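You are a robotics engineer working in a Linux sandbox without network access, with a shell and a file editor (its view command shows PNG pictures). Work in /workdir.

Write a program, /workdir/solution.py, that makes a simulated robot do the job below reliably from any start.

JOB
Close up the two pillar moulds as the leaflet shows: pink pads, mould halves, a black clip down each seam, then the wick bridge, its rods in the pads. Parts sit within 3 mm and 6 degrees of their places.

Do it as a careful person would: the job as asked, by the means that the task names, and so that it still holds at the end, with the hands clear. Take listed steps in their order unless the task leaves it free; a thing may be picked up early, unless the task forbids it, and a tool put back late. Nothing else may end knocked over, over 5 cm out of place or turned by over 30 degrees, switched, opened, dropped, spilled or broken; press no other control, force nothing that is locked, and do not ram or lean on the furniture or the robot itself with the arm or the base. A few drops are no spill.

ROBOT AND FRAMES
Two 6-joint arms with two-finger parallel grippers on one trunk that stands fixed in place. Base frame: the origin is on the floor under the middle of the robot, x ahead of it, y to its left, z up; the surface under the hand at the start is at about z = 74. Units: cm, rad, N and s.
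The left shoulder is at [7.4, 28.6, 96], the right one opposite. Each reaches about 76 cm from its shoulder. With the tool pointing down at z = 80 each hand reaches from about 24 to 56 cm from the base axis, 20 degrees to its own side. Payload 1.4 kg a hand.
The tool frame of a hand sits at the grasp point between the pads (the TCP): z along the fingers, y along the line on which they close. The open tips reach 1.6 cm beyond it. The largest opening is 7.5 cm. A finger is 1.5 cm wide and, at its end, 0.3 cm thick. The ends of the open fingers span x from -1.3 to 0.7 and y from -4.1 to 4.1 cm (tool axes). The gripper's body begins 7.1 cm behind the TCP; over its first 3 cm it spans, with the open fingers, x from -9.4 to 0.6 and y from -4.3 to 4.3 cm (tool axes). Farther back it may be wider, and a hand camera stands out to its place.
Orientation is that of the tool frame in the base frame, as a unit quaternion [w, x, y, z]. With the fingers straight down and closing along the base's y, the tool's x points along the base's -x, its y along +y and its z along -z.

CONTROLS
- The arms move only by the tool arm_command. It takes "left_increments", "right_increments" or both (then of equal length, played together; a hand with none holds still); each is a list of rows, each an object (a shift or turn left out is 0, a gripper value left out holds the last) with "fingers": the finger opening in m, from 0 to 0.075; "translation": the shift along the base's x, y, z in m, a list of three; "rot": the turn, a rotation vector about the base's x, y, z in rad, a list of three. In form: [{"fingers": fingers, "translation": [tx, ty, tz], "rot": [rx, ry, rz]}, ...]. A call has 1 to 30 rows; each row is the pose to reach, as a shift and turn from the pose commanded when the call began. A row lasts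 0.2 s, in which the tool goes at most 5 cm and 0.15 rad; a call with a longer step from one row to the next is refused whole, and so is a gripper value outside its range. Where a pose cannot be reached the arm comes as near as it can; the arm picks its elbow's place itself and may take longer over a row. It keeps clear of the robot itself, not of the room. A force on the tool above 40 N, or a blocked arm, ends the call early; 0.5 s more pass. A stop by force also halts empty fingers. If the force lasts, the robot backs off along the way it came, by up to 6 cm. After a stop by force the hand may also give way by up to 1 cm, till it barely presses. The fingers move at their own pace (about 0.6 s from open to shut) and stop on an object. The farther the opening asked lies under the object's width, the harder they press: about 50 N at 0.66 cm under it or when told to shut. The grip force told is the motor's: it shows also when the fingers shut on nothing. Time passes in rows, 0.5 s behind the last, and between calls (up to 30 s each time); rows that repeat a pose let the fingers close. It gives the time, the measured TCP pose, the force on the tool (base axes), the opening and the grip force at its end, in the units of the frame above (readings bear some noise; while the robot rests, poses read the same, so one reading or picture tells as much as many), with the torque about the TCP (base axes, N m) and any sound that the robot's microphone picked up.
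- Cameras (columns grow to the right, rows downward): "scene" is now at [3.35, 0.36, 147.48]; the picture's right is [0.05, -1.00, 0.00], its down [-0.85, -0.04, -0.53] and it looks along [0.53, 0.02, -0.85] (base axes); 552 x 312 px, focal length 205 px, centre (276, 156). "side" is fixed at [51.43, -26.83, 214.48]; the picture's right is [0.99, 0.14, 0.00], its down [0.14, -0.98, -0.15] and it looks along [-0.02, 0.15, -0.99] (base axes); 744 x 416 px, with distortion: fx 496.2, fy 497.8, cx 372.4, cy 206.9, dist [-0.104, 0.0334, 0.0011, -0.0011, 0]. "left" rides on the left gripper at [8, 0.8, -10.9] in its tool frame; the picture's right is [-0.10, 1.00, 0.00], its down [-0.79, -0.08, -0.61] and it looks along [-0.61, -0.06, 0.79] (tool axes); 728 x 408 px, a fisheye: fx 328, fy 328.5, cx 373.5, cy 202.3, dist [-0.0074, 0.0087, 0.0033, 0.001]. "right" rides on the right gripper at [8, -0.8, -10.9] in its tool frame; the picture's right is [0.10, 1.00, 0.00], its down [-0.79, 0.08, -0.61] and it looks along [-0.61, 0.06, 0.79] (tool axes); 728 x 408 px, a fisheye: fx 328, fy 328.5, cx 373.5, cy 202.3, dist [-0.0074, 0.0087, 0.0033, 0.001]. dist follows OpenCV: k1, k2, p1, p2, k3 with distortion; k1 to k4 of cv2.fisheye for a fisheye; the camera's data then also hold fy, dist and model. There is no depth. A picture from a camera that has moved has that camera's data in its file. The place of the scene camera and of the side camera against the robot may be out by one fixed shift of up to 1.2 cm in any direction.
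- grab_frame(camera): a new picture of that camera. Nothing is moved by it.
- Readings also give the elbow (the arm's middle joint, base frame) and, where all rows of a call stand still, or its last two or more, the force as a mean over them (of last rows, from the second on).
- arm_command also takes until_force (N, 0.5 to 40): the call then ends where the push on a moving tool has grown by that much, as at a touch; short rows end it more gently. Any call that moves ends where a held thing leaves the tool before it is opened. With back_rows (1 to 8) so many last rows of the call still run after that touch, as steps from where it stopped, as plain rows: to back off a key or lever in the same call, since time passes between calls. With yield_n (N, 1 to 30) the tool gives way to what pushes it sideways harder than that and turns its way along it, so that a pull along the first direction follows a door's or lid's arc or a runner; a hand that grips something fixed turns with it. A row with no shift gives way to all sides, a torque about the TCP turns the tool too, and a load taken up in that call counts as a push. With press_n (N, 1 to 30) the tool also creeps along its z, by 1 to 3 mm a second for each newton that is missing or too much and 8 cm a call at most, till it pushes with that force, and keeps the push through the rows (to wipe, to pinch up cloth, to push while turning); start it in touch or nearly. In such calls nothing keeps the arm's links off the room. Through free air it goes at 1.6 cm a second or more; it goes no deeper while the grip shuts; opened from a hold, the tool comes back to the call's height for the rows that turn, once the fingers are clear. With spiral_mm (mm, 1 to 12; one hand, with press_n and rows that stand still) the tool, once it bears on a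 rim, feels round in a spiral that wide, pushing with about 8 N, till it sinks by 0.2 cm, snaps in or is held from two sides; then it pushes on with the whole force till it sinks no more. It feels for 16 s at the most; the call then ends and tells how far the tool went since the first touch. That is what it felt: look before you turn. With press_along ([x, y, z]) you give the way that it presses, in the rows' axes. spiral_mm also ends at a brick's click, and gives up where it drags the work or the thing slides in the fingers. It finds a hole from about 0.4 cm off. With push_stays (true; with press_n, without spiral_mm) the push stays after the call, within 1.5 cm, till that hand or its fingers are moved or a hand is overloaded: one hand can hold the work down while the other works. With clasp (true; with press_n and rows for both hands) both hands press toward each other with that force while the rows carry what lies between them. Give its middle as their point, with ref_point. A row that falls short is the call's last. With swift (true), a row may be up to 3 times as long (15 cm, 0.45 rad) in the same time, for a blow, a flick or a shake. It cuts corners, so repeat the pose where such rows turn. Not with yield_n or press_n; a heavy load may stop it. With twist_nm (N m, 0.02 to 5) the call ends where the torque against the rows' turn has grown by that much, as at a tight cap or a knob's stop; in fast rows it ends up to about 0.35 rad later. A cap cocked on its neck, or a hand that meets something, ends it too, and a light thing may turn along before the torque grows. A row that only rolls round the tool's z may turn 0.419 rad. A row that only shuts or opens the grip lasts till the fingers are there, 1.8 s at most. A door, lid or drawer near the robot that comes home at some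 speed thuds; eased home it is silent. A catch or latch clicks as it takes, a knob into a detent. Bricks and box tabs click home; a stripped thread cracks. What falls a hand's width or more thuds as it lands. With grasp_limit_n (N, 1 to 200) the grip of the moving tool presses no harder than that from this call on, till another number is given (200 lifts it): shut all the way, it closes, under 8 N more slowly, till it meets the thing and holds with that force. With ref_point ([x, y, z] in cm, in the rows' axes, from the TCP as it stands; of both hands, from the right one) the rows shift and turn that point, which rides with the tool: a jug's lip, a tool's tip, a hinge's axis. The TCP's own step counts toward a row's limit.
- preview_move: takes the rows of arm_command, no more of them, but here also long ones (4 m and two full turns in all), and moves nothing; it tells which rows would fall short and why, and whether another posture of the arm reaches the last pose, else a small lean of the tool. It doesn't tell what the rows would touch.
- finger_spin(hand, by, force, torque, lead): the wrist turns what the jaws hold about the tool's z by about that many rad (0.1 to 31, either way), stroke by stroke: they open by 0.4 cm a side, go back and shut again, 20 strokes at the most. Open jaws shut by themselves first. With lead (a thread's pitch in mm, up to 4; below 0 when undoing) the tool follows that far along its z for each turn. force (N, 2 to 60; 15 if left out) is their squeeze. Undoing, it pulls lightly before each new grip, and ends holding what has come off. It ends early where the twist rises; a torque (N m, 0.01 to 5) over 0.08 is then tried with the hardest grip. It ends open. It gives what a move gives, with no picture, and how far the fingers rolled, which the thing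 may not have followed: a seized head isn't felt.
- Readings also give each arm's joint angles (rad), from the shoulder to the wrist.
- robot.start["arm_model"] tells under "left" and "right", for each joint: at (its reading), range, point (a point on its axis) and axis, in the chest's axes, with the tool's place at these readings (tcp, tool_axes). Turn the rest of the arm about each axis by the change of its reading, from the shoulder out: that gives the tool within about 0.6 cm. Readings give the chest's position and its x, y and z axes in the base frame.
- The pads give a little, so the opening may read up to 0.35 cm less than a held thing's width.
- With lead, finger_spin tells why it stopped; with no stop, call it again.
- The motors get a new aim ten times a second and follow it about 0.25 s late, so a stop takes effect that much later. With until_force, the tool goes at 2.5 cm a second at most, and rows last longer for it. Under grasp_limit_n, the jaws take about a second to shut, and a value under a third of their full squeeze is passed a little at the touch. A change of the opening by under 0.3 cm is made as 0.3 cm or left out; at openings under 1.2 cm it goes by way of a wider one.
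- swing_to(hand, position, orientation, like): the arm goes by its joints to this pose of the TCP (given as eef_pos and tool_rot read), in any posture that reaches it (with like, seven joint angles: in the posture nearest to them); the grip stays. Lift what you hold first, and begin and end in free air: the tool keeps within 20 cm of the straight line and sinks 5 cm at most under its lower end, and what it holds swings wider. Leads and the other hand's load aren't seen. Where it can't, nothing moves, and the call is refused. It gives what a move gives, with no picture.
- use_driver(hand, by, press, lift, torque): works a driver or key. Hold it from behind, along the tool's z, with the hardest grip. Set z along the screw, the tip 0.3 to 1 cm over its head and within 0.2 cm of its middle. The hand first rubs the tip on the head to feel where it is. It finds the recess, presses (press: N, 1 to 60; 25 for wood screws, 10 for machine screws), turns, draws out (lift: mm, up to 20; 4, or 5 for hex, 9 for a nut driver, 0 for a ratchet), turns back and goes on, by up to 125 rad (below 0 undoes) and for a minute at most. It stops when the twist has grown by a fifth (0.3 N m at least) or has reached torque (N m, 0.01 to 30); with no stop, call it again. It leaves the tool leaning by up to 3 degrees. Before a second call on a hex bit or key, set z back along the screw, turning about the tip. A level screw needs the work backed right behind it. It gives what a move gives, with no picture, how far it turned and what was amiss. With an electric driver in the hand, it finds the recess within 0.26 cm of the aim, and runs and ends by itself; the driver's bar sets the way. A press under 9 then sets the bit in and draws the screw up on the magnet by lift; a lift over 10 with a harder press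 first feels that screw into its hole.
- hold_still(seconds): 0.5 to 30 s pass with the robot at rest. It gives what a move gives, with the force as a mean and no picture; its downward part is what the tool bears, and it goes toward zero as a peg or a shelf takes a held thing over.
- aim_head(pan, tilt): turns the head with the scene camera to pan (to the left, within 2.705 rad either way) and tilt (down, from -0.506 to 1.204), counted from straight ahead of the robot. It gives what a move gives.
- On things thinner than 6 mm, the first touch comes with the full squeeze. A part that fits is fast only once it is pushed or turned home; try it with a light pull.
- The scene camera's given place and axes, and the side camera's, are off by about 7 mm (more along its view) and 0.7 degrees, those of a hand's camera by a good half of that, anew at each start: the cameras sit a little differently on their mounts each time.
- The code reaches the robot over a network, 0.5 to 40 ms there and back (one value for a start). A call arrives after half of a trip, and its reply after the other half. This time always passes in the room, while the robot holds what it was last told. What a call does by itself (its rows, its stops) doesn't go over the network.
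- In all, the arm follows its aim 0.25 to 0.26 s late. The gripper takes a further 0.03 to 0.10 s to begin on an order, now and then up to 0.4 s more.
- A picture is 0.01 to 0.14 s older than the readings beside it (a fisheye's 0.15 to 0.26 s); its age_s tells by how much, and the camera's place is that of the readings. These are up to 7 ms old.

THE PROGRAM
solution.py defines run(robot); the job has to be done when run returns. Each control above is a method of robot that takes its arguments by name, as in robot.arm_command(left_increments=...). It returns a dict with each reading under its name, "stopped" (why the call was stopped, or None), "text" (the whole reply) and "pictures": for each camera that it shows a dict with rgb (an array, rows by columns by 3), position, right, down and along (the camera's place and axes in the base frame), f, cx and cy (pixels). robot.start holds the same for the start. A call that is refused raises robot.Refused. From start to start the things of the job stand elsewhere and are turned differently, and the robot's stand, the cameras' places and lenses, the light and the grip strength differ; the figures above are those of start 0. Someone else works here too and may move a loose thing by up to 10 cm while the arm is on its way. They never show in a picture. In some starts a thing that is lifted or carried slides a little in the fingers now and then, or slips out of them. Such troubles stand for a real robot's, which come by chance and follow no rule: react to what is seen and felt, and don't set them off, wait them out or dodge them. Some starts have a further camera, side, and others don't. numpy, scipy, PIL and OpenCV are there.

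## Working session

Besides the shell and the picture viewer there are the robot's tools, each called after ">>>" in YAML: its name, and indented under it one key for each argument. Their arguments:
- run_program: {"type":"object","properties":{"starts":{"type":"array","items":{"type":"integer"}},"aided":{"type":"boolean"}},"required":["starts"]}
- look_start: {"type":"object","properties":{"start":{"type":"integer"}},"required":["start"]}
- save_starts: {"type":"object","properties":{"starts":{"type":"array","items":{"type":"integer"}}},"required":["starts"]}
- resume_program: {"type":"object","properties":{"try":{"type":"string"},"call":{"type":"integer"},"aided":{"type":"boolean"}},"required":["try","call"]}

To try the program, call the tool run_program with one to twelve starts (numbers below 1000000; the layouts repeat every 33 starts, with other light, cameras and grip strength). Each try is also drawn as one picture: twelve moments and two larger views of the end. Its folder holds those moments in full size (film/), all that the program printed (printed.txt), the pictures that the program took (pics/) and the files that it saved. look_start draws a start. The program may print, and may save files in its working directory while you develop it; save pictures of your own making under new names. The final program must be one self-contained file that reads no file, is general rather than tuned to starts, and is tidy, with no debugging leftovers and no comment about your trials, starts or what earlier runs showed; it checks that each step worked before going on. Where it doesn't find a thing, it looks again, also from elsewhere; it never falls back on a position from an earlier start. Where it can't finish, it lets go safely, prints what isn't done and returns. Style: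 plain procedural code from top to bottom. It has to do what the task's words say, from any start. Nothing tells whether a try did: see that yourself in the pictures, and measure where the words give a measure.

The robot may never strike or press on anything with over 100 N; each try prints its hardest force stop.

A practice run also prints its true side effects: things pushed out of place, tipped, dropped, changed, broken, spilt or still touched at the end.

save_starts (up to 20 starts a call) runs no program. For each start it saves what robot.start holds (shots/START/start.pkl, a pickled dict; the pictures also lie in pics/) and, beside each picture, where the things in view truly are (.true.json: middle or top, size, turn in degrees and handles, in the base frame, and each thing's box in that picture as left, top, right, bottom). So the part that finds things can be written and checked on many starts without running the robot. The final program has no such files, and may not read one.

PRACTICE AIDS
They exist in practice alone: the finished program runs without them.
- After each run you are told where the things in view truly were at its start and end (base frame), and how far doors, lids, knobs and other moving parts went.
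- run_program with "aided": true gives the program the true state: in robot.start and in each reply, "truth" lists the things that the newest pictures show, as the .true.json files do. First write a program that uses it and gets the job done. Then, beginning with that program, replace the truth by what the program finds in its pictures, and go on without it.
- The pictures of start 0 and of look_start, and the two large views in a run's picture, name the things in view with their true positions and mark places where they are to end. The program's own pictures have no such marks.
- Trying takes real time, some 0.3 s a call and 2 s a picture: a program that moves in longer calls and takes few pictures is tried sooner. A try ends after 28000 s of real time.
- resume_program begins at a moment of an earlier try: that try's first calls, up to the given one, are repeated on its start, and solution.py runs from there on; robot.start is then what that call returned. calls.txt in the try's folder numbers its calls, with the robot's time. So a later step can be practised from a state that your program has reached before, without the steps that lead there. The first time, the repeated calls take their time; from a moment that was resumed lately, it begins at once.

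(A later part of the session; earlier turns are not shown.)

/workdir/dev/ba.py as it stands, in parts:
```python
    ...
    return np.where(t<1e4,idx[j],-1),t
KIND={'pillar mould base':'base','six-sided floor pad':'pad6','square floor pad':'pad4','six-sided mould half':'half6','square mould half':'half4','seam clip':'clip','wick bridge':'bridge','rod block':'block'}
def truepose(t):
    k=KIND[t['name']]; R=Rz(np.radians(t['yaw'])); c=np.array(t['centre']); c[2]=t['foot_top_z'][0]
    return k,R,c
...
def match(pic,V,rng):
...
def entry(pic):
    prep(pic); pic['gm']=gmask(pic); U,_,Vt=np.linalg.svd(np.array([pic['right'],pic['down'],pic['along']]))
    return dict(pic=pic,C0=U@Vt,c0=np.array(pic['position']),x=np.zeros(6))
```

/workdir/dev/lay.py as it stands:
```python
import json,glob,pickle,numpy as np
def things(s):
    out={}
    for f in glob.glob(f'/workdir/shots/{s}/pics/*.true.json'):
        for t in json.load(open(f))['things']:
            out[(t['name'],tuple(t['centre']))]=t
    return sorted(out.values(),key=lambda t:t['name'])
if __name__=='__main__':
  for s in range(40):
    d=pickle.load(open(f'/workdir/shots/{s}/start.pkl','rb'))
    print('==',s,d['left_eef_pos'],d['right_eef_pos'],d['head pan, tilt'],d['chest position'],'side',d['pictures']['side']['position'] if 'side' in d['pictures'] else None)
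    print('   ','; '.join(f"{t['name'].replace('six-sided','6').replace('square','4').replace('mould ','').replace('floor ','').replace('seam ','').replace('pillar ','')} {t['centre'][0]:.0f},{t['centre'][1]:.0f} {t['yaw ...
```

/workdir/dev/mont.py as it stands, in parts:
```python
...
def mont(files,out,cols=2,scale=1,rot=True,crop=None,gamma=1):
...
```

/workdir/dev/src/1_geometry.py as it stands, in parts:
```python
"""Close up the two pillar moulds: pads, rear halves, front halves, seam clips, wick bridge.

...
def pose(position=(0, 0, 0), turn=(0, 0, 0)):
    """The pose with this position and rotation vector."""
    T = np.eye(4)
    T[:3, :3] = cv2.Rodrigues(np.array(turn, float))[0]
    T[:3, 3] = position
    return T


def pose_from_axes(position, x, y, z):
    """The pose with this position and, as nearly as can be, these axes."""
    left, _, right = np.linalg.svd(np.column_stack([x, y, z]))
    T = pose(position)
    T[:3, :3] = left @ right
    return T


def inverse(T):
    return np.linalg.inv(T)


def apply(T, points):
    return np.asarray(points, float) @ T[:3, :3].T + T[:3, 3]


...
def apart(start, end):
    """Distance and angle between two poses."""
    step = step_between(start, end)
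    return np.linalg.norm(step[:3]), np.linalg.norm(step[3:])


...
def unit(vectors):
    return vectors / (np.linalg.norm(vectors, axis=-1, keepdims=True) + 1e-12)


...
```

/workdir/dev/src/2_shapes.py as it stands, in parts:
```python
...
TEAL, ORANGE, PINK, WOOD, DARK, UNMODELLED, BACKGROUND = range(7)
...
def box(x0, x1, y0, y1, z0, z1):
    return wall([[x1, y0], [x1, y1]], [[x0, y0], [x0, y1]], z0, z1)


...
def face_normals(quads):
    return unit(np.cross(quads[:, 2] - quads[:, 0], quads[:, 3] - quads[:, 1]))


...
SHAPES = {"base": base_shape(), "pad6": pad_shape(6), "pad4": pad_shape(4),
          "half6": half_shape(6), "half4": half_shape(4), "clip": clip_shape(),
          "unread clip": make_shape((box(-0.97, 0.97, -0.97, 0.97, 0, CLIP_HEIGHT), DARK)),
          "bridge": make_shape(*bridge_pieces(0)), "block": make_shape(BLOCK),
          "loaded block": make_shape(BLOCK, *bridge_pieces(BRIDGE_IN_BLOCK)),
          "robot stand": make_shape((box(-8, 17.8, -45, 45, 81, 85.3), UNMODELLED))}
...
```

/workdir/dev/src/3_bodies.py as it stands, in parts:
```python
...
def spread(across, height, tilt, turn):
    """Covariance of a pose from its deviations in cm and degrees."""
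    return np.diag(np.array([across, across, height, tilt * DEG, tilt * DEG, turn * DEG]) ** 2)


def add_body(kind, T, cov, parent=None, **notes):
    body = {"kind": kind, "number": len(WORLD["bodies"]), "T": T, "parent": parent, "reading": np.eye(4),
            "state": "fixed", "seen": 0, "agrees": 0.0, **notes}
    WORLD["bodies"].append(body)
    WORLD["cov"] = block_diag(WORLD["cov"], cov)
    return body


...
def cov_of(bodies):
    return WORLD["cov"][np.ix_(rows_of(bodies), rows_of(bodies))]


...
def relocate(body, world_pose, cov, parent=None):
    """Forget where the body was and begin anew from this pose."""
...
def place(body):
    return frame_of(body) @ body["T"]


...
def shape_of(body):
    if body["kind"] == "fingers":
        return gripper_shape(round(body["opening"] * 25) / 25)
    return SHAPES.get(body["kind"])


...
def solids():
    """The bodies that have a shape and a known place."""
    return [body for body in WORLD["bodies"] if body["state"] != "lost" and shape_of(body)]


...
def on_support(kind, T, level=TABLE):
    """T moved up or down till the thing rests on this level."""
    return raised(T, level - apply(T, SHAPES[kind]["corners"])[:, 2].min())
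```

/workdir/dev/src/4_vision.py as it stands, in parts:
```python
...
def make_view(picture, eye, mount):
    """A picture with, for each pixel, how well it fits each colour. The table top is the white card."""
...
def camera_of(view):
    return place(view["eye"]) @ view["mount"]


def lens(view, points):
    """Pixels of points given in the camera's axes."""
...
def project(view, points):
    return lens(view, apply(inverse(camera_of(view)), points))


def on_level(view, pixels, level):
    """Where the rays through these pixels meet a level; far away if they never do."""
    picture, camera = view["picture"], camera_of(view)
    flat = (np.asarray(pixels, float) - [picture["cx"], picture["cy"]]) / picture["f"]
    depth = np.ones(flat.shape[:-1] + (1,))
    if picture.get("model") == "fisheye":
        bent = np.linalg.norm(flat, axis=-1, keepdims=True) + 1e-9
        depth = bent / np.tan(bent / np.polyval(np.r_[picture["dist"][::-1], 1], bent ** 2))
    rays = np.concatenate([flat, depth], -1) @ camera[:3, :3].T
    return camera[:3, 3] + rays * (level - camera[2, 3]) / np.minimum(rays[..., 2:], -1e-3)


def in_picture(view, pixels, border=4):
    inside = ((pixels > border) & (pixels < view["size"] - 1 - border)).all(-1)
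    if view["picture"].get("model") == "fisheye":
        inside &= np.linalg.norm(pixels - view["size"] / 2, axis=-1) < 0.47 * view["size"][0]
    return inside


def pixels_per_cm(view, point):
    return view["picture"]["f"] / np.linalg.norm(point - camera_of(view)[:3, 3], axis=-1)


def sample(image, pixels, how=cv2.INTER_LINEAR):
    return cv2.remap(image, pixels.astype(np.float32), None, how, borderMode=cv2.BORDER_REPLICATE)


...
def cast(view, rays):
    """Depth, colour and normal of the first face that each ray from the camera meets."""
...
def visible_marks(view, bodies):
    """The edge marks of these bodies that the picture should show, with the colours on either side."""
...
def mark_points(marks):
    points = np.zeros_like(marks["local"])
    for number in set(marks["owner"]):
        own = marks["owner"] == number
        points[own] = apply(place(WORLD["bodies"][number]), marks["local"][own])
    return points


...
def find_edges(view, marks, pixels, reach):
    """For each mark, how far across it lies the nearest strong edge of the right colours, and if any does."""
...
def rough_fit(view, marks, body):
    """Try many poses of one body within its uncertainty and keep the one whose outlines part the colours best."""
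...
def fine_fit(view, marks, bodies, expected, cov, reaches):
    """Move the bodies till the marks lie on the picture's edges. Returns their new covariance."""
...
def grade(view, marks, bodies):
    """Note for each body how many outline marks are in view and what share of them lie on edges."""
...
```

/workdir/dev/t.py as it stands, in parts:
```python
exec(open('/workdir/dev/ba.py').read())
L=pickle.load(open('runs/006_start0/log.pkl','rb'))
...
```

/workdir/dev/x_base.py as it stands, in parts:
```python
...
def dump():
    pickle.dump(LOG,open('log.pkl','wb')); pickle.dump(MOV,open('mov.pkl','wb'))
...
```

View /workdir/v/b.png

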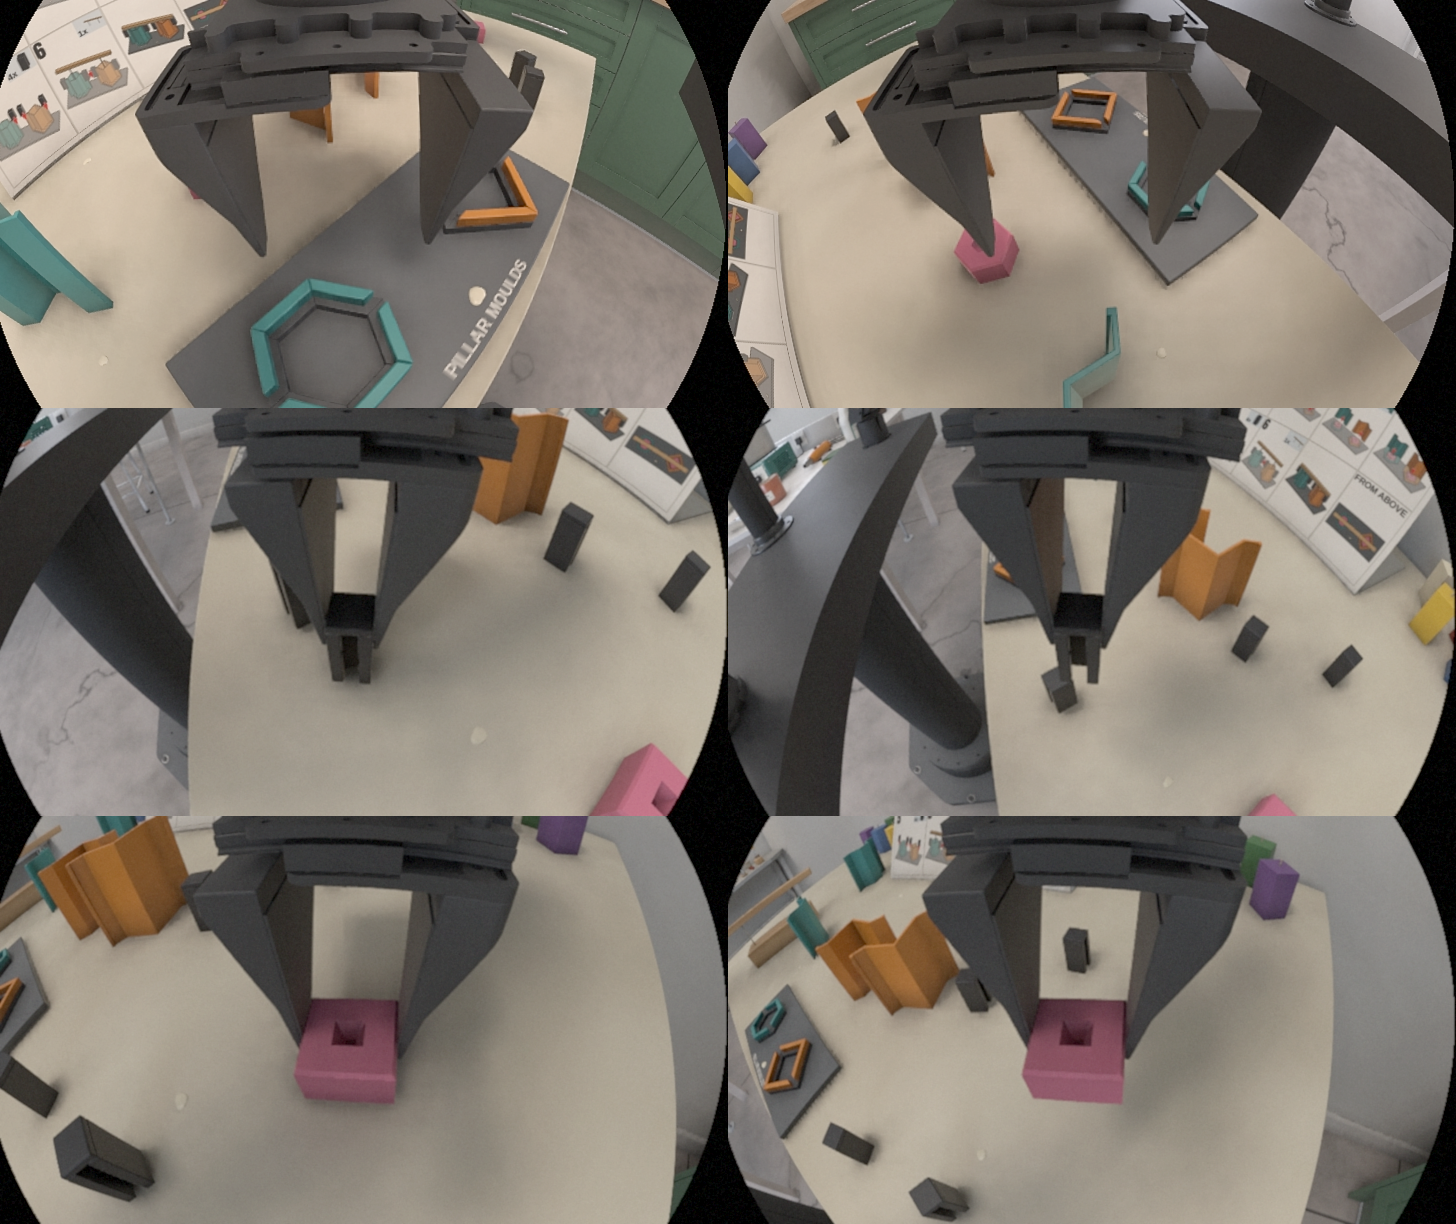

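View /workdir/v/a.png

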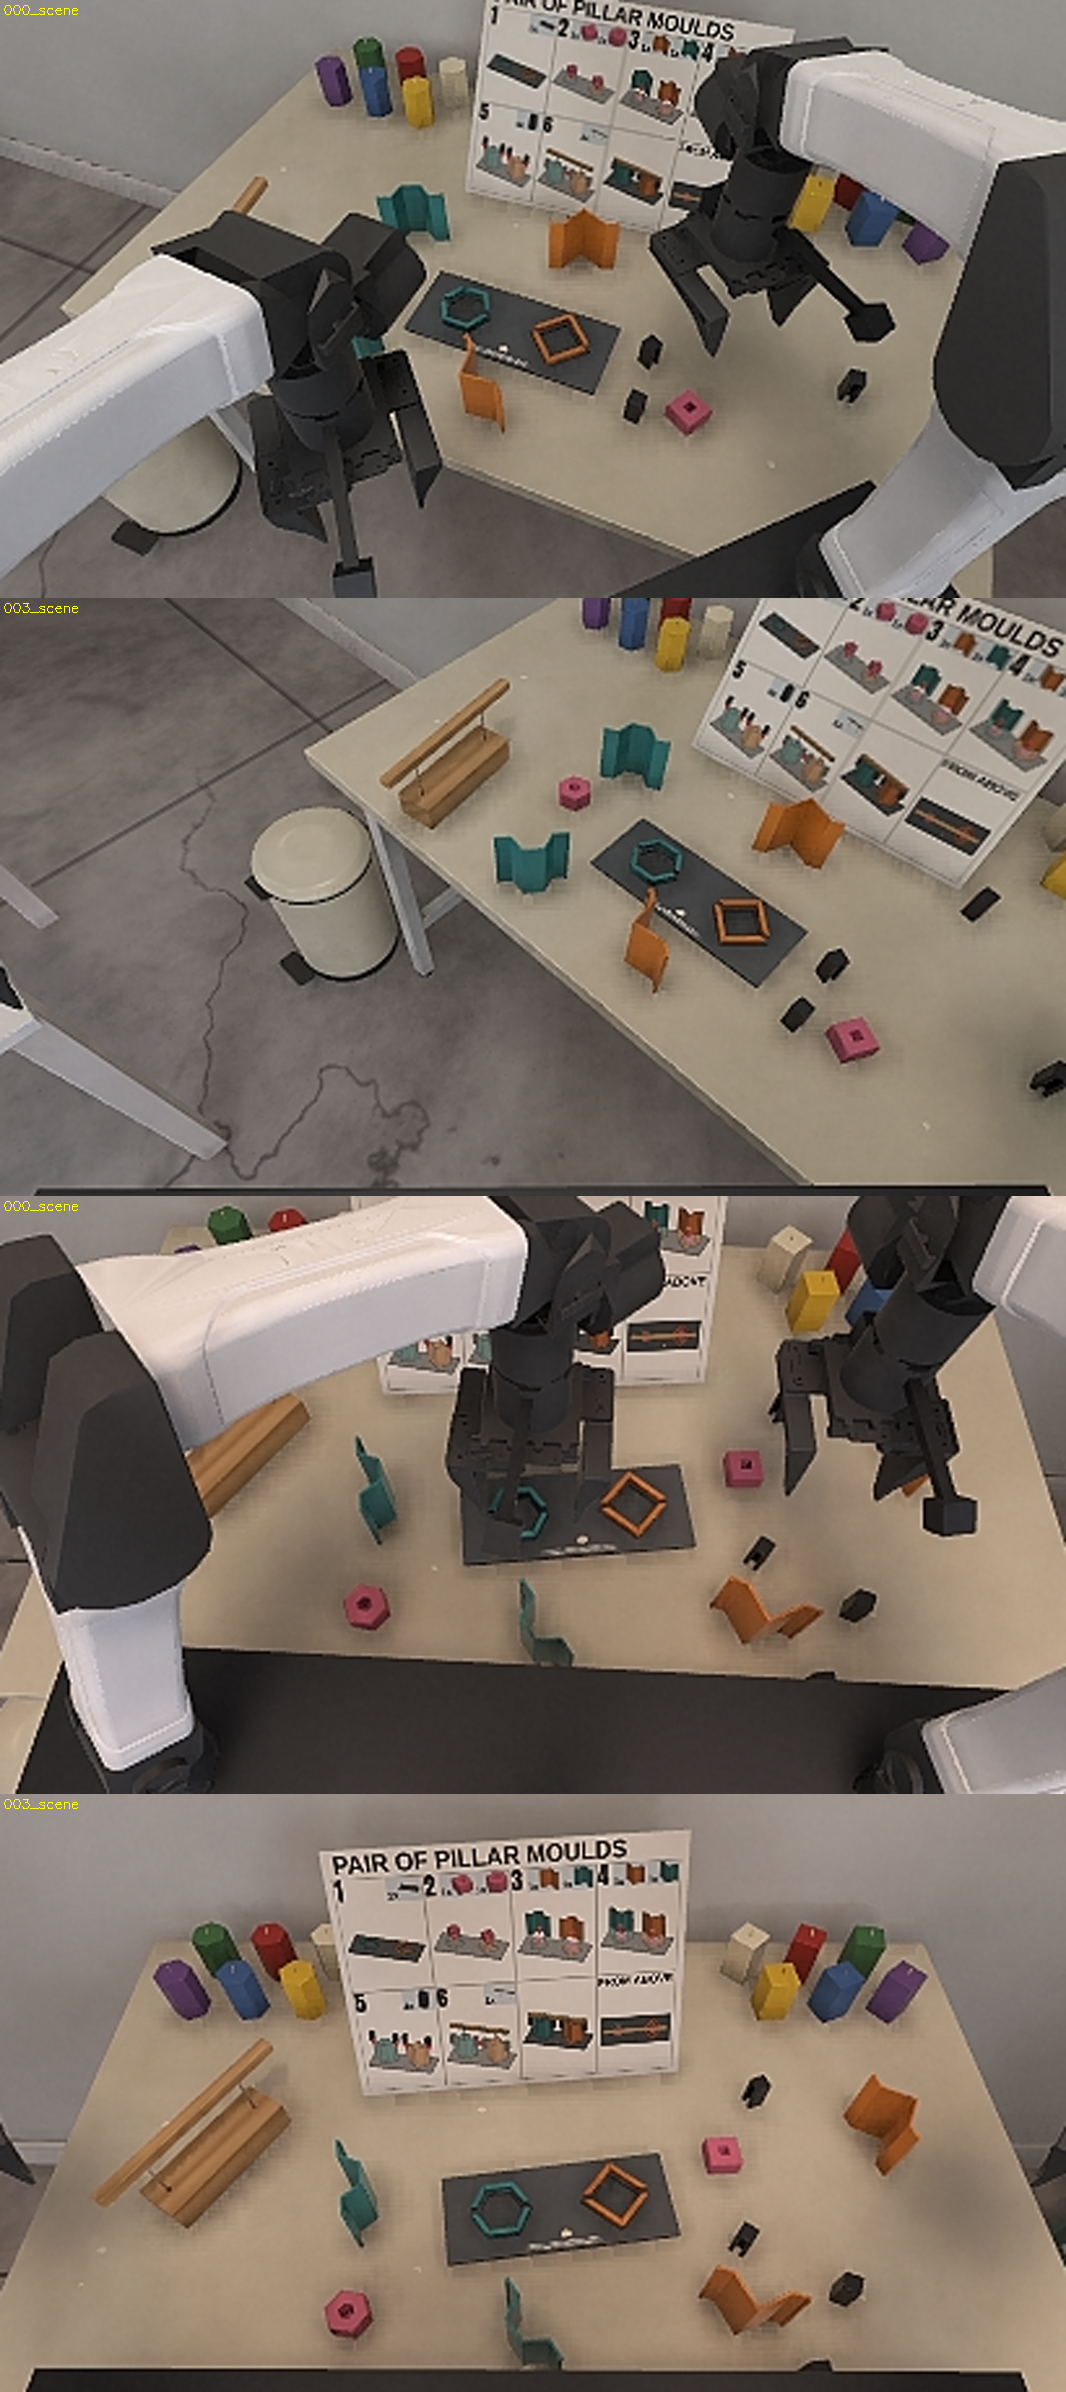

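```bash
cd /workdir/dev && python - <<'E'
import re
s=open('src/4_vision.py').read()
old=s[s.index("def on_level("):s.index("def in_picture(")]
new='''def rays_of(view, pixels):
    """The rays through these pixels, in the camera's axes."""
    picture = view["picture"]
    flat = (np.asarray(pixels, float) - [picture["cx"], picture["cy"]]) / picture["f"]
    depth = np.ones(flat.shape[:-1] + (1,))
    if picture.get("model") == "fisheye":
        bent = np.linalg.norm(flat, axis=-1, keepdims=True) + 1e-9
        depth = bent / np.tan(bent / np.polyval(np.r_[picture["dist"][::-1], 1], bent ** 2))
    return unit(np.concatenate([flat, depth], -1))


def on_level(view, pixels, level):
    """Where the rays through these pixels meet a level; far away if they never do."""
    camera = camera_of(view)
    rays = rays_of(view, pixels) @ camera[:3, :3].T
    return camera[:3, 3] + rays * (level - camera[2, 3]) / np.minimum(rays[..., 2:], -1e-3)


'''
open('src/4_vision.py','w').write(s.replace(old,new))
E
cat > src/5_search.py <<'E'
# ---------------------------------------------------------------- searching a picture for things

def expected_colours(view):
    """For each pixel, the colour of the known body that it should show."""
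    grid = np.stack(np.meshgrid(*(np.arange(1.5, count, 4) for count in view["size"])), -1)
    colour = cast(view, rays_of(view, grid).reshape(-1, 3))[1].reshape(grid.shape[:2])
    colour = np.where(in_picture(view, grid, 0), colour, UNMODELLED).astype(np.uint8)
    return cv2.erode(cv2.resize(colour, tuple(view["size"]), interpolation=cv2.INTER_NEAREST), np.ones((5, 5)))


def silhouette(view, shape, T, centre, scale):
    """A small picture of the shape's colour numbers round this pixel."""
    quads = apply(inverse(camera_of(view)) @ T, shape["quads"])
    shown = ((face_normals(quads) * quads[:, 0]).sum(1) < 0) & (shape["colours"] != UNMODELLED)
    corners = np.round(((lens(view, quads[shown]) - centre) * scale + 32) * 16).astype(np.int32)
    canvas = np.full((65, 65), BACKGROUND, np.uint8)
    for quad, colour in zip(corners, shape["colours"][shown]):
        cv2.fillConvexPoly(canvas, quad, int(colour), shift=4)
    return canvas


def resting_at(view, kind, turned, pixel):
    """The pose in which a thing, so turned, rests on the table with its middle at this pixel."""
    T = on_support(kind, turned)
    middle = apply(T, SHAPES[kind]["middle"])
    return pose(on_level(view, pixel, middle[2]) - middle) @ T


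def likely_poses(view, kind, evidence, box, stances):
    """The poses whose silhouettes best cover the evidence in this box of the picture."""
    shape, centre = SHAPES[kind], box[:2] + box[2:] / 2
    scale = 26 / shape["radius"] / pixels_per_cm(view, on_level(view, centre, TABLE + shape["middle"][2]))
    half = (box[2:] * scale / 2).astype(int) + 38
    grid = centre + np.stack(np.meshgrid(*(np.arange(-count, count + 1) for count in half)), -1) / scale
    crops = {colour: sample(image, grid) for colour, image in evidence.items()}
    poses = []
    for stance, period in stances:
        circle = []
        for yaw in np.arange(0, period, 7.5):
            turned = pose(turn=Z * yaw * DEG) @ stance
            canvas = silhouette(view, shape, resting_at(view, kind, turned, centre), centre, scale)
            cover = sum(cv2.matchTemplate(crop, (canvas == colour).astype(np.float32), cv2.TM_CCORR)
                        for colour, crop in crops.items())
            _, best, _, corner = cv2.minMaxLoc(cover)
            circle.append((best, best / max((canvas != BACKGROUND).sum(), 1),
                           resting_at(view, kind, turned, grid[corner[1] + 32, corner[0] + 32])))
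        poses += [entry for i, entry in enumerate(circle)
                  if entry[1] > 0.2 and circle[i - 1][0] <= entry[0] >= circle[(i + 1) % len(circle)][0]]
    return [T for _, _, T in sorted(poses, key=lambda entry: -entry[0])[:2 + len(stances)]]


def try_pose(view, body, T, cov):
    """Fit one body alone, beginning at this pose. Returns how well it then matches the picture."""
    body["T"] = T
    for reaches in ((8, 5, 3), (3, 2)):
        marks = visible_marks(view, [body])
        fine_fit(view, marks, [body], [T], cov, reaches)
    grade(view, marks, [body])
    return body["agrees"] * body["seen"] / (body["seen"] + 3) + 0.15 * body["creases"]


def best_match(view, body, expected):
    """The best score and pose for a lost body among the patches that nothing else explains."""
    kind, shape, matches = body["kind"], shape_of(body), [(0, body["T"])]
    evidence = {}
    for colour in set(shape["colours"]) - {UNMODELLED}:
        fits = view["colours"][colour]
        evidence[colour] = fits * ((expected != colour) & (expected != UNMODELLED)) - (1 - fits) * (expected == BACKGROUND)
    patches = cv2.connectedComponentsWithStats((evidence[shape["colours"][0]] > 0.1).astype(np.uint8))[2][1:]
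    body["state"] = "loose"
    for patch in patches[patches[:, 4] > 10]:
        spot = on_level(view, patch[:2] + patch[2:4] / 2, TABLE + shape["middle"][2])
        radius = shape["radius"] * pixels_per_cm(view, spot)
        if 8 < spot[0] < 90 and abs(spot[1]) < 80 and 0.1 < patch[4] / radius ** 2 < 8 and patch[2:4].max() > 0.7 * radius:
            for T in likely_poses(view, kind, evidence, patch[:4], STANCES[kind][:None if body.get("fell") else 1]):
                matches.append((try_pose(view, body, T, spread(0.5, 0.03, 0.1, 6)), body["T"]))
    body["state"] = "lost"
    return max(matches, key=lambda match: match[0])


def search(view):
    """Find as many of the lost things in this picture as it shows clearly, the plainest first."""
    found, hopeless = [], set()
    while True:
        wanted = {body["kind"]: body for body in things("lost") if body["kind"] not in hopeless}
        if not wanted:
            return found
        first = next(iter(wanted))
        rivals = [body for kind, body in wanted.items() if kind == first or kind[:3] == first[:3] == "pad"]
        expected = expected_colours(view)
        (score, T), body = max(((best_match(view, body, expected), body) for body in rivals), key=lambda pair: pair[0][0])
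        TRACE("search", body["kind"], round(score, 2), T[:3, 3].round(1))
        if score < 0.5:
            hopeless.add(first)
        else:
            relocate(body, T, spread(1.5, 0.03, 0.1, 8))
            body["state"] = "loose"
            found.append(body)


E
cat >> src/2_shapes.py <<'E'
E
python - <<'E'
s=open('/workdir/dev/src/2_shapes.py').read().rstrip('\n')+'''
# The ways a thing can rest, upright first, each with the turn in degrees after which it looks the same.
STANCES = {kind: [(pose(turn=np.multiply(turn, DEG)), period) for turn, period in ways] for kind, ways in {
    "base": [(0 * X, 360)], "block": [(0 * X, 180)], "loaded block": [(0 * X, 180)],
    "pad6": [(0 * X, 60)], "pad4": [(0 * X, 90)], "half6": [(0 * X, 360)], "half4": [(0 * X, 360)],
    "unread clip": [(0 * X, 90)]}.items()}


'''
open('/workdir/dev/src/2_shapes.py','w').write(s)
E
cat > h.py <<'E'
# dev harness: loads the program's source and gives truth + drawing helpers
import glob,pickle,json,sys,time
sys.path.insert(0,'/workdir/dev')
QUIET=[False]
def TRACE(*a):
    if not QUIET[0]: print(*a)
def SNAP(*a,**k): pass
for f in sorted(glob.glob('/workdir/dev/src/*.py')): exec(compile(open(f).read(),f,'exec'))
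import lay
from mont import mont
np.set_printoptions(suppress=True,linewidth=200,precision=2)
NAMES={'pillar mould base':'base','six-sided floor pad':'pad6','square floor pad':'pad4','six-sided mould half':'half6','square mould half':'half4','seam clip':'clip','wick bridge':'bridge','rod block':'block'}
def truth_poses(ts):
    out=[]
    for t in ts:
        k=NAMES.get(t['name'])
        if k:
            T=pose(t['centre'],Z*t['yaw']*DEG)@pose(-SHAPES[k]['middle'])
            if t['tilt']<3: T[2,3]=t['foot_top_z'][0]
            out.append((k,T))
    return out
def layout(s):
    ts=lay.things(s%33)
    out=truth_poses(ts)
    if not any(k=='block' for k,_ in out): out.append(('block',on_support('block',[T for k,T in out if k=='bridge'][0])))
    return out
PERIOD={'pad6':60,'pad4':90,'unread clip':90,'block':180,'loaded block':180,'bridge':180}
def yaw_of(T): return np.degrees(np.arctan2(T[1,0],T[0,0]))
def error_to(body,tr):
    k={'unread clip':'clip','loaded block':'block'}.get(body['kind'],body['kind']); P=place(body)
    T=min((T for kk,T in tr if kk==k),key=lambda T:np.linalg.norm(T[:3,3]-P[:3,3])); p=PERIOD.get(body['kind'],360)
    return P[:3,3]-T[:3,3],(yaw_of(P)-yaw_of(T)+p/2)%p-p/2
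def draw(view,scale=2,gamma=0.7,text=None):
    im=(255*(view['picture']['rgb'][:,:,::-1]/255.)**gamma).astype(np.uint8)
    im=cv2.resize(im,None,fx=scale,fy=scale,interpolation=cv2.INTER_CUBIC)
    m=visible_marks(view,[b for b in solids()])
    if len(m['owner']):
        px=project(view,mark_points(m)); off,found=find_edges(view,m,px,2.5)
        for p,o,f,ol in zip(px,off,found,m['outline']):
            c=((0,255,0) if ol else (255,255,0)) if f and abs(o)<1 else (0,255,255) if f else (0,0,255) if ol else (255,0,255)
            cv2.circle(im,tuple(np.round(((p+.5)*scale-.5)*16).astype(int)),12,c,-1,cv2.LINE_AA,4)
    if view['picture'].get('model')=='fisheye': im=im[::-1,::-1].copy()
    if text: cv2.putText(im,text,(4,16),0,0.55,(0,255,255),1,cv2.LINE_AA)
    return im
E
cat > t_search.py <<'E'
exec(open('/workdir/dev/h.py').read())
ims=[]
for s in (1,3,7,11):
    L=pickle.load(open(f'/workdir/runs/007_start{s}/log.pkl','rb')); pic=L[0]['pic']
    WORLD.update(bodies=[],cov=np.zeros((0,0)))
    eye=add_body('eye',np.eye(4),spread(.7,1,.7,.7),white=np.log([170,155,135]).astype(np.float32))
    eye['reading']=pose_from_axes(pic['position'],pic['right'],pic['down'],pic['along'])
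    add_body('robot stand',np.eye(4),spread(.1,.1,.1,.1))
    for k in ['base','loaded block','half6','half6','half4','half4','pad6','pad4']+['unread clip']*4: add_body(k,np.eye(4),spread(1,1,1,1),state='lost')
    t=time.time(); view=make_view(pic,eye,np.eye(4)); f=search(view); print('time',time.time()-t)
    tr=layout(s)
    for b in f: print('  ',b['kind'],*error_to(b,tr))
    ims.append(draw(view,3)[60:780,250:1450])
mont(ims,'/workdir/v/a.png',2,0.8,False)
E
python t_search.py
```

```text
search base 0.75 [ 55.  -21.4  74. ]
search loaded block 0.94 [76.1 12.1 74. ]
search half6 1.03 [ 76.5 -14.2  74. ]
search half6 1.01 [58.5  0.6 74. ]
search half4 1.0 [ 61.8 -34.9  74. ]
search half4 0.87 [ 45.7 -14.4  74. ]
search pad4 0.94 [ 34.2 -36.7  74. ]
search pad6 0.92 [73.2 -5.7 74. ]
search unread clip 0.92 [ 36.8 -30.6  74. ]
search unread clip 0.88 [ 43.4 -36.2  74. ]
search unread clip 0.85 [ 52.4 -57.6  74. ]
search unread clip 0.85 [ 29.  -57.3  74. ]
time 3.850177764892578
   base [ 0.61 -0.92  0.  ] 1.1081125393806701
   loaded block [0.9  0.21 0.  ] -0.41381448515369357
   half6 [ 1.16 -0.53  0.  ] 0.6290575331048558
   half6 [ 0.57 -0.25  0.  ] -0.5127368610264398
   half4 [ 0.82 -1.1   0.  ] 0.04853450718667318
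   half4 [ 0.32 -0.56  0.  ] 0.32699703084682596
   pad4 [ 0.18 -1.2   0.  ] -0.5494231278531743
   pad6 [ 1.   -0.39  0.  ] -4.176800209254459
   unread clip [ 0.12 -1.09  0.  ] 2.224874096289696
   unread clip [ 0.29 -1.17 -0.  ] 5.272939850852296
   unread clip [ 0.65 -1.71  0.  ] 0.26210677358266565
   unread clip [ 0.03 -1.76  0.  ] -2.086424674217568
search base 0 [0. 0. 0.]
search loaded block 1.06 [47.1 25.5 74. ]
search half6 0.96 [46.2 12.4 74. ]
search half6 0.56 [47.8 30.2 74. ]
search half4 0.97 [ 61.4 -37.8  74. ]
search half4 0.88 [ 65.5 -51.5  74. ]
search pad4 0.97 [ 29.5 -22.8  74. ]
search pad6 0.92 [39.7 12.4 74. ]
search unread clip 0.86 [ 37.9 -40.3  74. ]
search unread clip 0.75 [ 39.3 -47.8  74. ]
search unread clip 0.61 [ 37.4 -11.5  74. ]
search unread clip 0.53 [51.  32.3 74. ]
time 2.4275593757629395
   loaded block [ 0.79  1.06 -0.  ] 0.7437923348647502
   half6 [ 0.66  1.   -0.  ] -2.0513189364713753
   half6 [-2.41 -2.8   0.  ] -170.70551874536943
   half4 [ 0.35  1.72 -0.  ] -0.6694103635880992
   half4 [ 0.22  1.95 -0.  ] 1.774414188034143
   pad4 [ 0.8   1.34 -0.  ] 0.09546510555728105
   pad6 [ 0.85  1.03 -0.  ] 0.9280108655382406
   unread clip [ 0.59  1.74 -0.  ] 2.1806347085054227
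   unread clip [ 0.5   1.89 -0.  ] -27.56503257488714
   unread clip [0.75 1.4  0.  ] 44.59827890065792
   unread clip [14.31 45.18  0.  ] 33.96130296652477
search base 0.82 [50.5 -9.8 74. ]
search loaded block 1.04 [62.7 36.6 74. ]
search half6 1.03 [58.9  5.5 74. ]
search half6 0.99 [47.5  2.9 74. ]
search half4 1.03 [ 59.5 -24.3  74. ]
search half4 0.93 [ 42.3 -50.3  74. ]
search pad6 0.93 [60.1 21.1 74. ]
search pad4 0.89 [ 73.8 -14.   74. ]
search unread clip 0.86 [ 47.7 -21.4  74. ]
search unread clip 0.8 [ 59.6 -42.4  74. ]
search unread clip 0.82 [ 54.  -39.6  74. ]
search unread clip 0.75 [ 57.6 -34.4  74. ]
time 3.315138816833496
   base [ 0.92  0.23 -0.  ] -0.20645766899352225
   loaded block [0.65 0.3  0.  ] 0.5877788069350345
   half6 [ 0.82  0.33 -0.  ] 1.0393694686692356
   half6 [ 0.82  0.18 -0.  ] 0.9215626830032875
   half4 [ 1.06  0.11 -0.  ] -0.6446301285963045
   half4 [ 1.14 -0.18 -0.  ] -0.06047926270593962
   pad6 [ 0.74  0.31 -0.  ] -5.833889817950251
   pad4 [1.03 0.24 0.  ] -5.040520436886219
   unread clip [ 0.92  0.12 -0.  ] 2.7287311118946604
   unread clip [1.12 0.01 0.  ] -19.99969129624401
   unread clip [ 1.24 -0.04 -0.  ] -3.4782184513562413
   unread clip [ 1.06  0.05 -0.  ] -11.62222409038796
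search base 0.9 [38.2 -2.5 74. ]
search loaded block 1.01 [44.5 39.2 74. ]
search half6 0 [0. 0. 0.]
search half4 1.04 [ 47.1 -41.5  74. ]
search half4 0.93 [ 26.1 -22.5  74. ]
search pad4 0.97 [ 45. -23.  74.]
search pad6 0.94 [25.1 20.5 74. ]
search unread clip 0.9 [ 53.9 -28.5  74. ]
search unread clip 0.88 [ 27.5 -33.7  74. ]
search unread clip 0.47 [20.7 -0.6 74. ]
time 3.1298491954803467
   base [0.89 0.8  0.  ] -0.5761030773852553
   loaded block [1.08 1.3  0.01] -0.022128114561724033
   half4 [ 0.82  0.56 -0.  ] -0.016529274466449806
   half4 [ 0.71  0.73 -0.  ] -0.25193217565322357
   pad4 [0.98 0.61 0.  ] -2.2034515013462794
   pad6 [0.88 1.05 0.  ] 2.915794540639993
   unread clip [ 0.98  0.59 -0.  ] -2.2250421616835183
   unread clip [0.75 0.58 0.  ] -6.238629047923524
```

View /workdir/v/a.png

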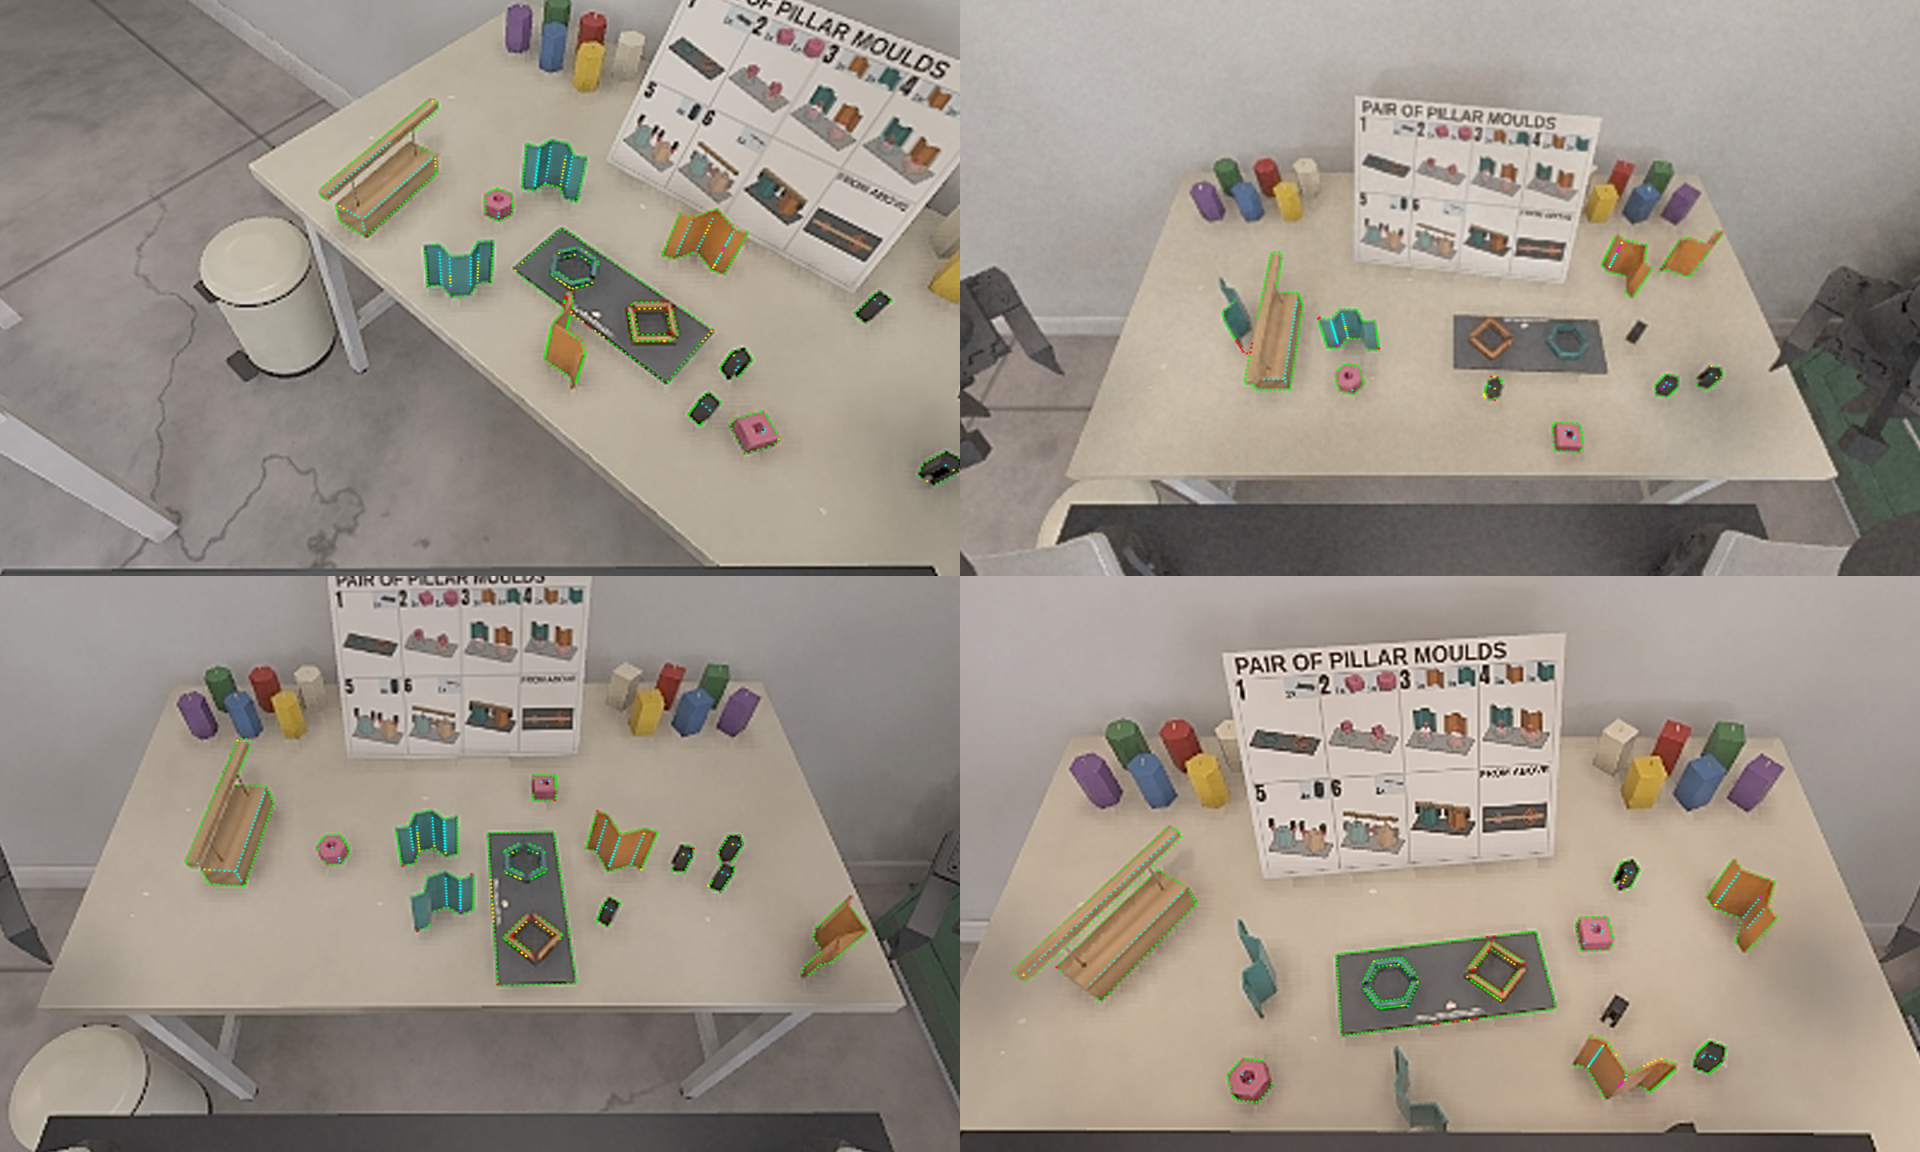

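```bash
cd /workdir/dev && cat > t_col.py <<'E'
exec(open('/workdir/dev/h.py').read())
D=[]
def one(s,cam,pic,read):
    WORLD.update(bodies=[],cov=np.zeros((0,0)))
    given=pose_from_axes(pic['position'],pic['right'],pic['down'],pic['along'])
    eye=add_body('eye',np.eye(4),spread(1,1,.8,.8) if cam=='scene' else spread(1,1,3,3),white=np.log([170,155,135]).astype(np.float32))
    if cam=='scene': eye['reading']=given
    else:
        eye['reading']=pose(read[cam+'_eef_pos'],Rotation.from_quat(np.roll(read[cam+'_tool_rot'],-1)).as_rotvec())
        add_body('fingers',np.eye(4),spread(.3,.3,.2,.2),eye,opening=7.5)
    add_body('robot stand',np.eye(4),spread(.1,.1,.1,.1))
    B=[add_body(k,T,spread(.1,.1,.1,.5),state='loose') for k,T in layout(s)]
    view=make_view(pic,eye,inverse(eye['reading'])@given)
    m=visible_marks(view,B); rough_fit(view,m,eye)
    for r in((12,8,5),(4,2)):
        m=visible_marks(view,B); fine_fit(view,m,[eye],[np.eye(4)],cov_of([eye]),r)
    grade(view,m,B)
    grid=np.stack(np.meshgrid(*(np.arange(0,n,1 if cam=='scene' else 3) for n in view['size'])),-1)
    rays=rays_of(view,grid).reshape(-1,3); d,c,n=cast(view,rays); P=apply(camera_of(view),rays*d[:,None]); c=c.reshape(grid.shape[:2]).astype(np.uint8)
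    tint=np.stack(view['tint'],-1)[grid[...,1],grid[...,0]]
    out=[]
    tot=sum(b['seen'] for b in B); ag=sum(b['seen']*b['agrees'] for b in B)/max(tot,1)
    if ag>0.3:
      for b in B:
        own=(abs(apply(inverse(place(b)),P)-shape_of(b)['middle'])<shape_of(b)['half size']+.05).all(1).reshape(c.shape)
        for col in set(shape_of(b)['colours'])-{UNMODELLED}:
            k=cv2.erode((own&(c==col)).astype(np.uint8),np.ones((3,3)))>0
            if k.sum()>12: out.append((s,cam,b['kind'],col,b['agrees'],tint[k]))
    D.extend(out); return f"{cam[0]} {tot} {ag:.2f} {np.round(apart(np.eye(4),eye['T'])*np.array([1,57.3]),1)} w{np.exp(eye['white']).round()}"
for s in range(40):
    d=pickle.load(open(f'/workdir/shots/{s}/start.pkl','rb'))
    print(s,' | '.join(one(s,c,d['pictures'][c],d) for c in('scene','left','right')))
pickle.dump(D,open('col.pkl','wb'))
E
time python t_col.py
```

```text
0 s 530 0.54 [1.3 0.2] w[146. 133. 115.] | l 1266 0.82 [1.6 3.8] w[171. 152. 129.] | r 1397 0.84 [0.4 4.3] w[175. 164. 143.]
1 s 699 0.64 [1.6 0.4] w[156. 144. 123.] | l 800 0.70 [1.  2.9] w[152. 143. 127.] | r 948 0.81 [0.4 5.6] w[161. 148. 128.]
2 s 531 0.58 [1.7 0.7] w[182. 153. 130.] | l 1438 0.84 [0.2 3.9] w[171. 161. 144.] | r 1419 0.83 [0.4 2.8] w[181. 163. 142.]
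3 s 487 0.77 [1.2 0.8] w[168. 152. 129.] | l 822 0.81 [0.1 5.2] w[178. 161. 138.] | r 1273 0.81 [0.8 6.8] w[153. 140. 120.]
4 s 567 0.80 [0.7 0.7] w[162. 148. 125.] | l 1413 0.79 [1. 1.] w[161. 147. 122.] | r 649 0.81 [0.7 2.2] w[169. 149. 126.]
5 s 621 0.73 [1.7 0.9] w[148. 139. 120.] | l 1621 0.75 [0.7 2.6] w[154. 136. 114.] | r 1421 0.90 [0.5 5.8] w[169. 147. 122.]
6 s 471 0.88 [0.8 0.6] w[172. 153. 130.] | l 1669 0.85 [0.5 3. ] w[171. 158. 137.] | r 632 0.81 [0.9 0.7] w[176. 165. 143.]
7 s 610 0.53 [0.5 0.4] w[146. 132. 115.] | l 841 0.83 [0.9 3.5] w[148. 133. 115.] | r 1194 0.81 [0.9 1.2] w[188. 169. 149.]
8 s 572 0.81 [0.6 0.8] w[163. 143. 121.] | l 1517 0.88 [0.5 4.9] w[182. 163. 135.] | r 678 0.85 [1.1 5.1] w[193. 167. 140.]
9 s 550 0.88 [0.9 0.4] w[162. 145. 125.] | l 1277 0.78 [0.5 3.4] w[160. 140. 120.] | r 1239 0.83 [0.6 4. ] w[150. 138. 119.]
10 s 684 0.78 [1.2 0.7] w[158. 147. 130.] | l 1417 0.78 [0.8 3.5] w[162. 149. 130.] | r 1292 0.84 [1.2 3.1] w[132. 120. 106.]
11 s 776 0.64 [0.9 0.4] w[164. 143. 119.] | l 1639 0.84 [0.8 1.1] w[162. 143. 120.] | r 1279 0.80 [0.3 1.1] w[154. 132. 110.]
12 s 489 0.63 [0.5 0.4] w[176. 168. 152.] | l 1638 0.87 [0.8 6. ] w[175. 157. 139.] | r 1286 0.85 [0.9 1.5] w[181. 163. 145.]
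13 s 468 0.75 [0.3 1.1] w[151. 139. 122.] | l 1418 0.78 [1.  2.5] w[199. 180. 152.] | r 681 0.82 [0.4 2.5] w[165. 157. 141.]
14 s 509 0.68 [1.  0.8] w[154. 133. 109.] | l 1442 0.86 [0.4 2.5] w[142. 120.  98.] | r 1343 0.77 [0.6 1.4] w[151. 136. 113.]
15 s 578 0.80 [0.6 0.7] w[164. 150. 131.] | l 993 0.75 [0.7 4.4] w[157. 146. 130.] | r 1423 0.85 [0.5 3.1] w[172. 155. 134.]
16 s 654 0.61 [0.6 0.4] w[159. 139. 121.] | l 1539 0.83 [0.9 6.2] w[145. 132. 113.] | r 489 0.82 [0.9 1.6] w[151. 136. 116.]
17 s 569 0.50 [1.3 0.5] w[150. 140. 122.] | l 1159 0.79 [0.9 4.3] w[159. 152. 134.] | r 981 0.81 [0.8 7.5] w[157. 146. 128.]
18 s 593 0.61 [0.9 0.7] w[144. 129. 110.] | l 1499 0.79 [1.2 3.7] w[157. 151. 133.] | r 1434 0.72 [1.5 2.4] w[174. 161. 141.]
19 s 583 0.67 [1.1 0.5] w[171. 154. 135.] | l 1475 0.83 [0.7 4.3] w[191. 173. 151.] | r 725 0.80 [0.4 2.9] w[217. 200. 180.]
20 s 590 0.75 [1.6 0.8] w[167. 144. 121.] | l 1335 0.85 [0.6 1.4] w[171. 143. 119.] | r 1465 0.84 [0.6 1.1] w[162. 146. 123.]
21 s 583 0.54 [0.6 0.5] w[150. 137. 119.] | l 1457 0.81 [0.3 1.5] w[170. 151. 128.] | r 1344 0.78 [1.1 3.7] w[157. 144. 126.]
22 s 712 0.70 [0.1 0.3] w[138. 127. 115.] | l 1739 0.85 [0.5 1.1] w[165. 149. 130.] | r 1151 0.81 [0.5 3.3] w[162. 149. 133.]
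23 s 499 0.90 [1.2 0.5] w[156. 137. 115.] | l 1741 0.85 [0.2 1.9] w[138. 127. 108.] | r 832 0.82 [0.6 1.8] w[153. 140. 121.]
24 s 533 0.79 [1.4 0.7] w[148. 135. 118.] | l 1531 0.83 [1.3 2.7] w[133. 119. 102.] | r 778 0.84 [0.6 3.5] w[157. 145. 129.]
25 s 514 0.72 [2.  1.1] w[191. 182. 166.] | l 1547 0.80 [0.4 1.1] w[216. 201. 182.] | r 485 0.83 [0.4 0.7] w[224. 208. 189.]
26 s 551 0.69 [1. 1.] w[176. 162. 141.] | l 1486 0.86 [1.  4.6] w[166. 153. 135.] | r 1305 0.84 [0.3 3.9] w[185. 173. 152.]
27 s 487 0.74 [0.9 0.3] w[142. 127. 112.] | l 1477 0.84 [1.3 3.4] w[164. 146. 128.] | r 933 0.83 [0.8 2.2] w[177. 159. 139.]
28 s 549 0.63 [0.4 0.6] w[142. 130. 115.] | l 1735 0.89 [0.8 1.6] w[156. 141. 126.] | r 1331 0.74 [0.6 3.4] w[164. 149. 133.]
29 s 503 0.68 [0.9 0.3] w[163. 138. 116.] | l 1476 0.76 [1.2 3.1] w[146. 130. 115.] | r 1539 0.78 [0.8 5.4] w[175. 158. 137.]
30 s 536 0.72 [0.9 0.5] w[146. 131. 113.] | l 1720 0.76 [1.4 2. ] w[150. 143. 128.] | r 1636 0.82 [1.5 3.9] w[177. 164. 144.]
31 s 554 0.70 [0.7 0.6] w[163. 148. 132.] | l 1194 0.86 [0.9 4.6] w[167. 154. 137.] | r 570 0.82 [0.6 1.9] w[142. 127. 112.]
32 s 483 0.75 [1.1 0.6] w[157. 140. 125.] | l 1403 0.72 [0.5 2.2] w[160. 145. 127.] | r 655 0.80 [0.9 5.3] w[172. 157. 137.]
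33 s 486 0.48 [1.3 0.9] w[165. 150. 128.] | l 1233 0.74 [0.5 3.9] w[172. 165. 149.] | r 1415 0.75 [0.5 4.5] w[179. 167. 146.]
34 s 618 0.58 [0.6 0.5] w[138. 125. 108.] | l 863 0.76 [0.4 3.2] w[187. 169. 149.] | r 1083 0.78 [0.5 5.9] w[163. 152. 134.]
35 s 474 0.73 [0.3 0.7] w[143. 135. 122.] | l 1486 0.85 [0.3 3.8] w[145. 135. 121.] | r 1355 0.87 [0.4 2.5] w[147. 136. 124.]
36 s 687 0.78 [1.4 0.9] w[162. 147. 124.] | l 818 0.81 [0.2 5.2] w[134. 120. 101.] | r 1200 0.75 [1.5 6.9] w[185. 163. 137.]
37 s 519 0.83 [0.6 0.7] w[139. 129. 109.] | l 1538 0.79 [0.6 1.1] w[126. 124. 111.] | r 583 0.82 [0.9 2.7] w[165. 158. 139.]
38 s 626 0.77 [0.9 0.4] w[160. 150. 137.] | l 1628 0.77 [0.9 2.1] w[165. 143. 122.] | r 1422 0.83 [0.1 5.5] w[187. 166. 147.]
39 s 624 0.80 [0.9 0.4] w[150. 143. 130.] | l 859 0.85 [0.4 1.3] w[152. 141. 128.] | r 1226 0.88 [0.3 1.5] w[179. 162. 148.]
real	0m35.080s
user	1m6.261s
sys	0m0.864s
```

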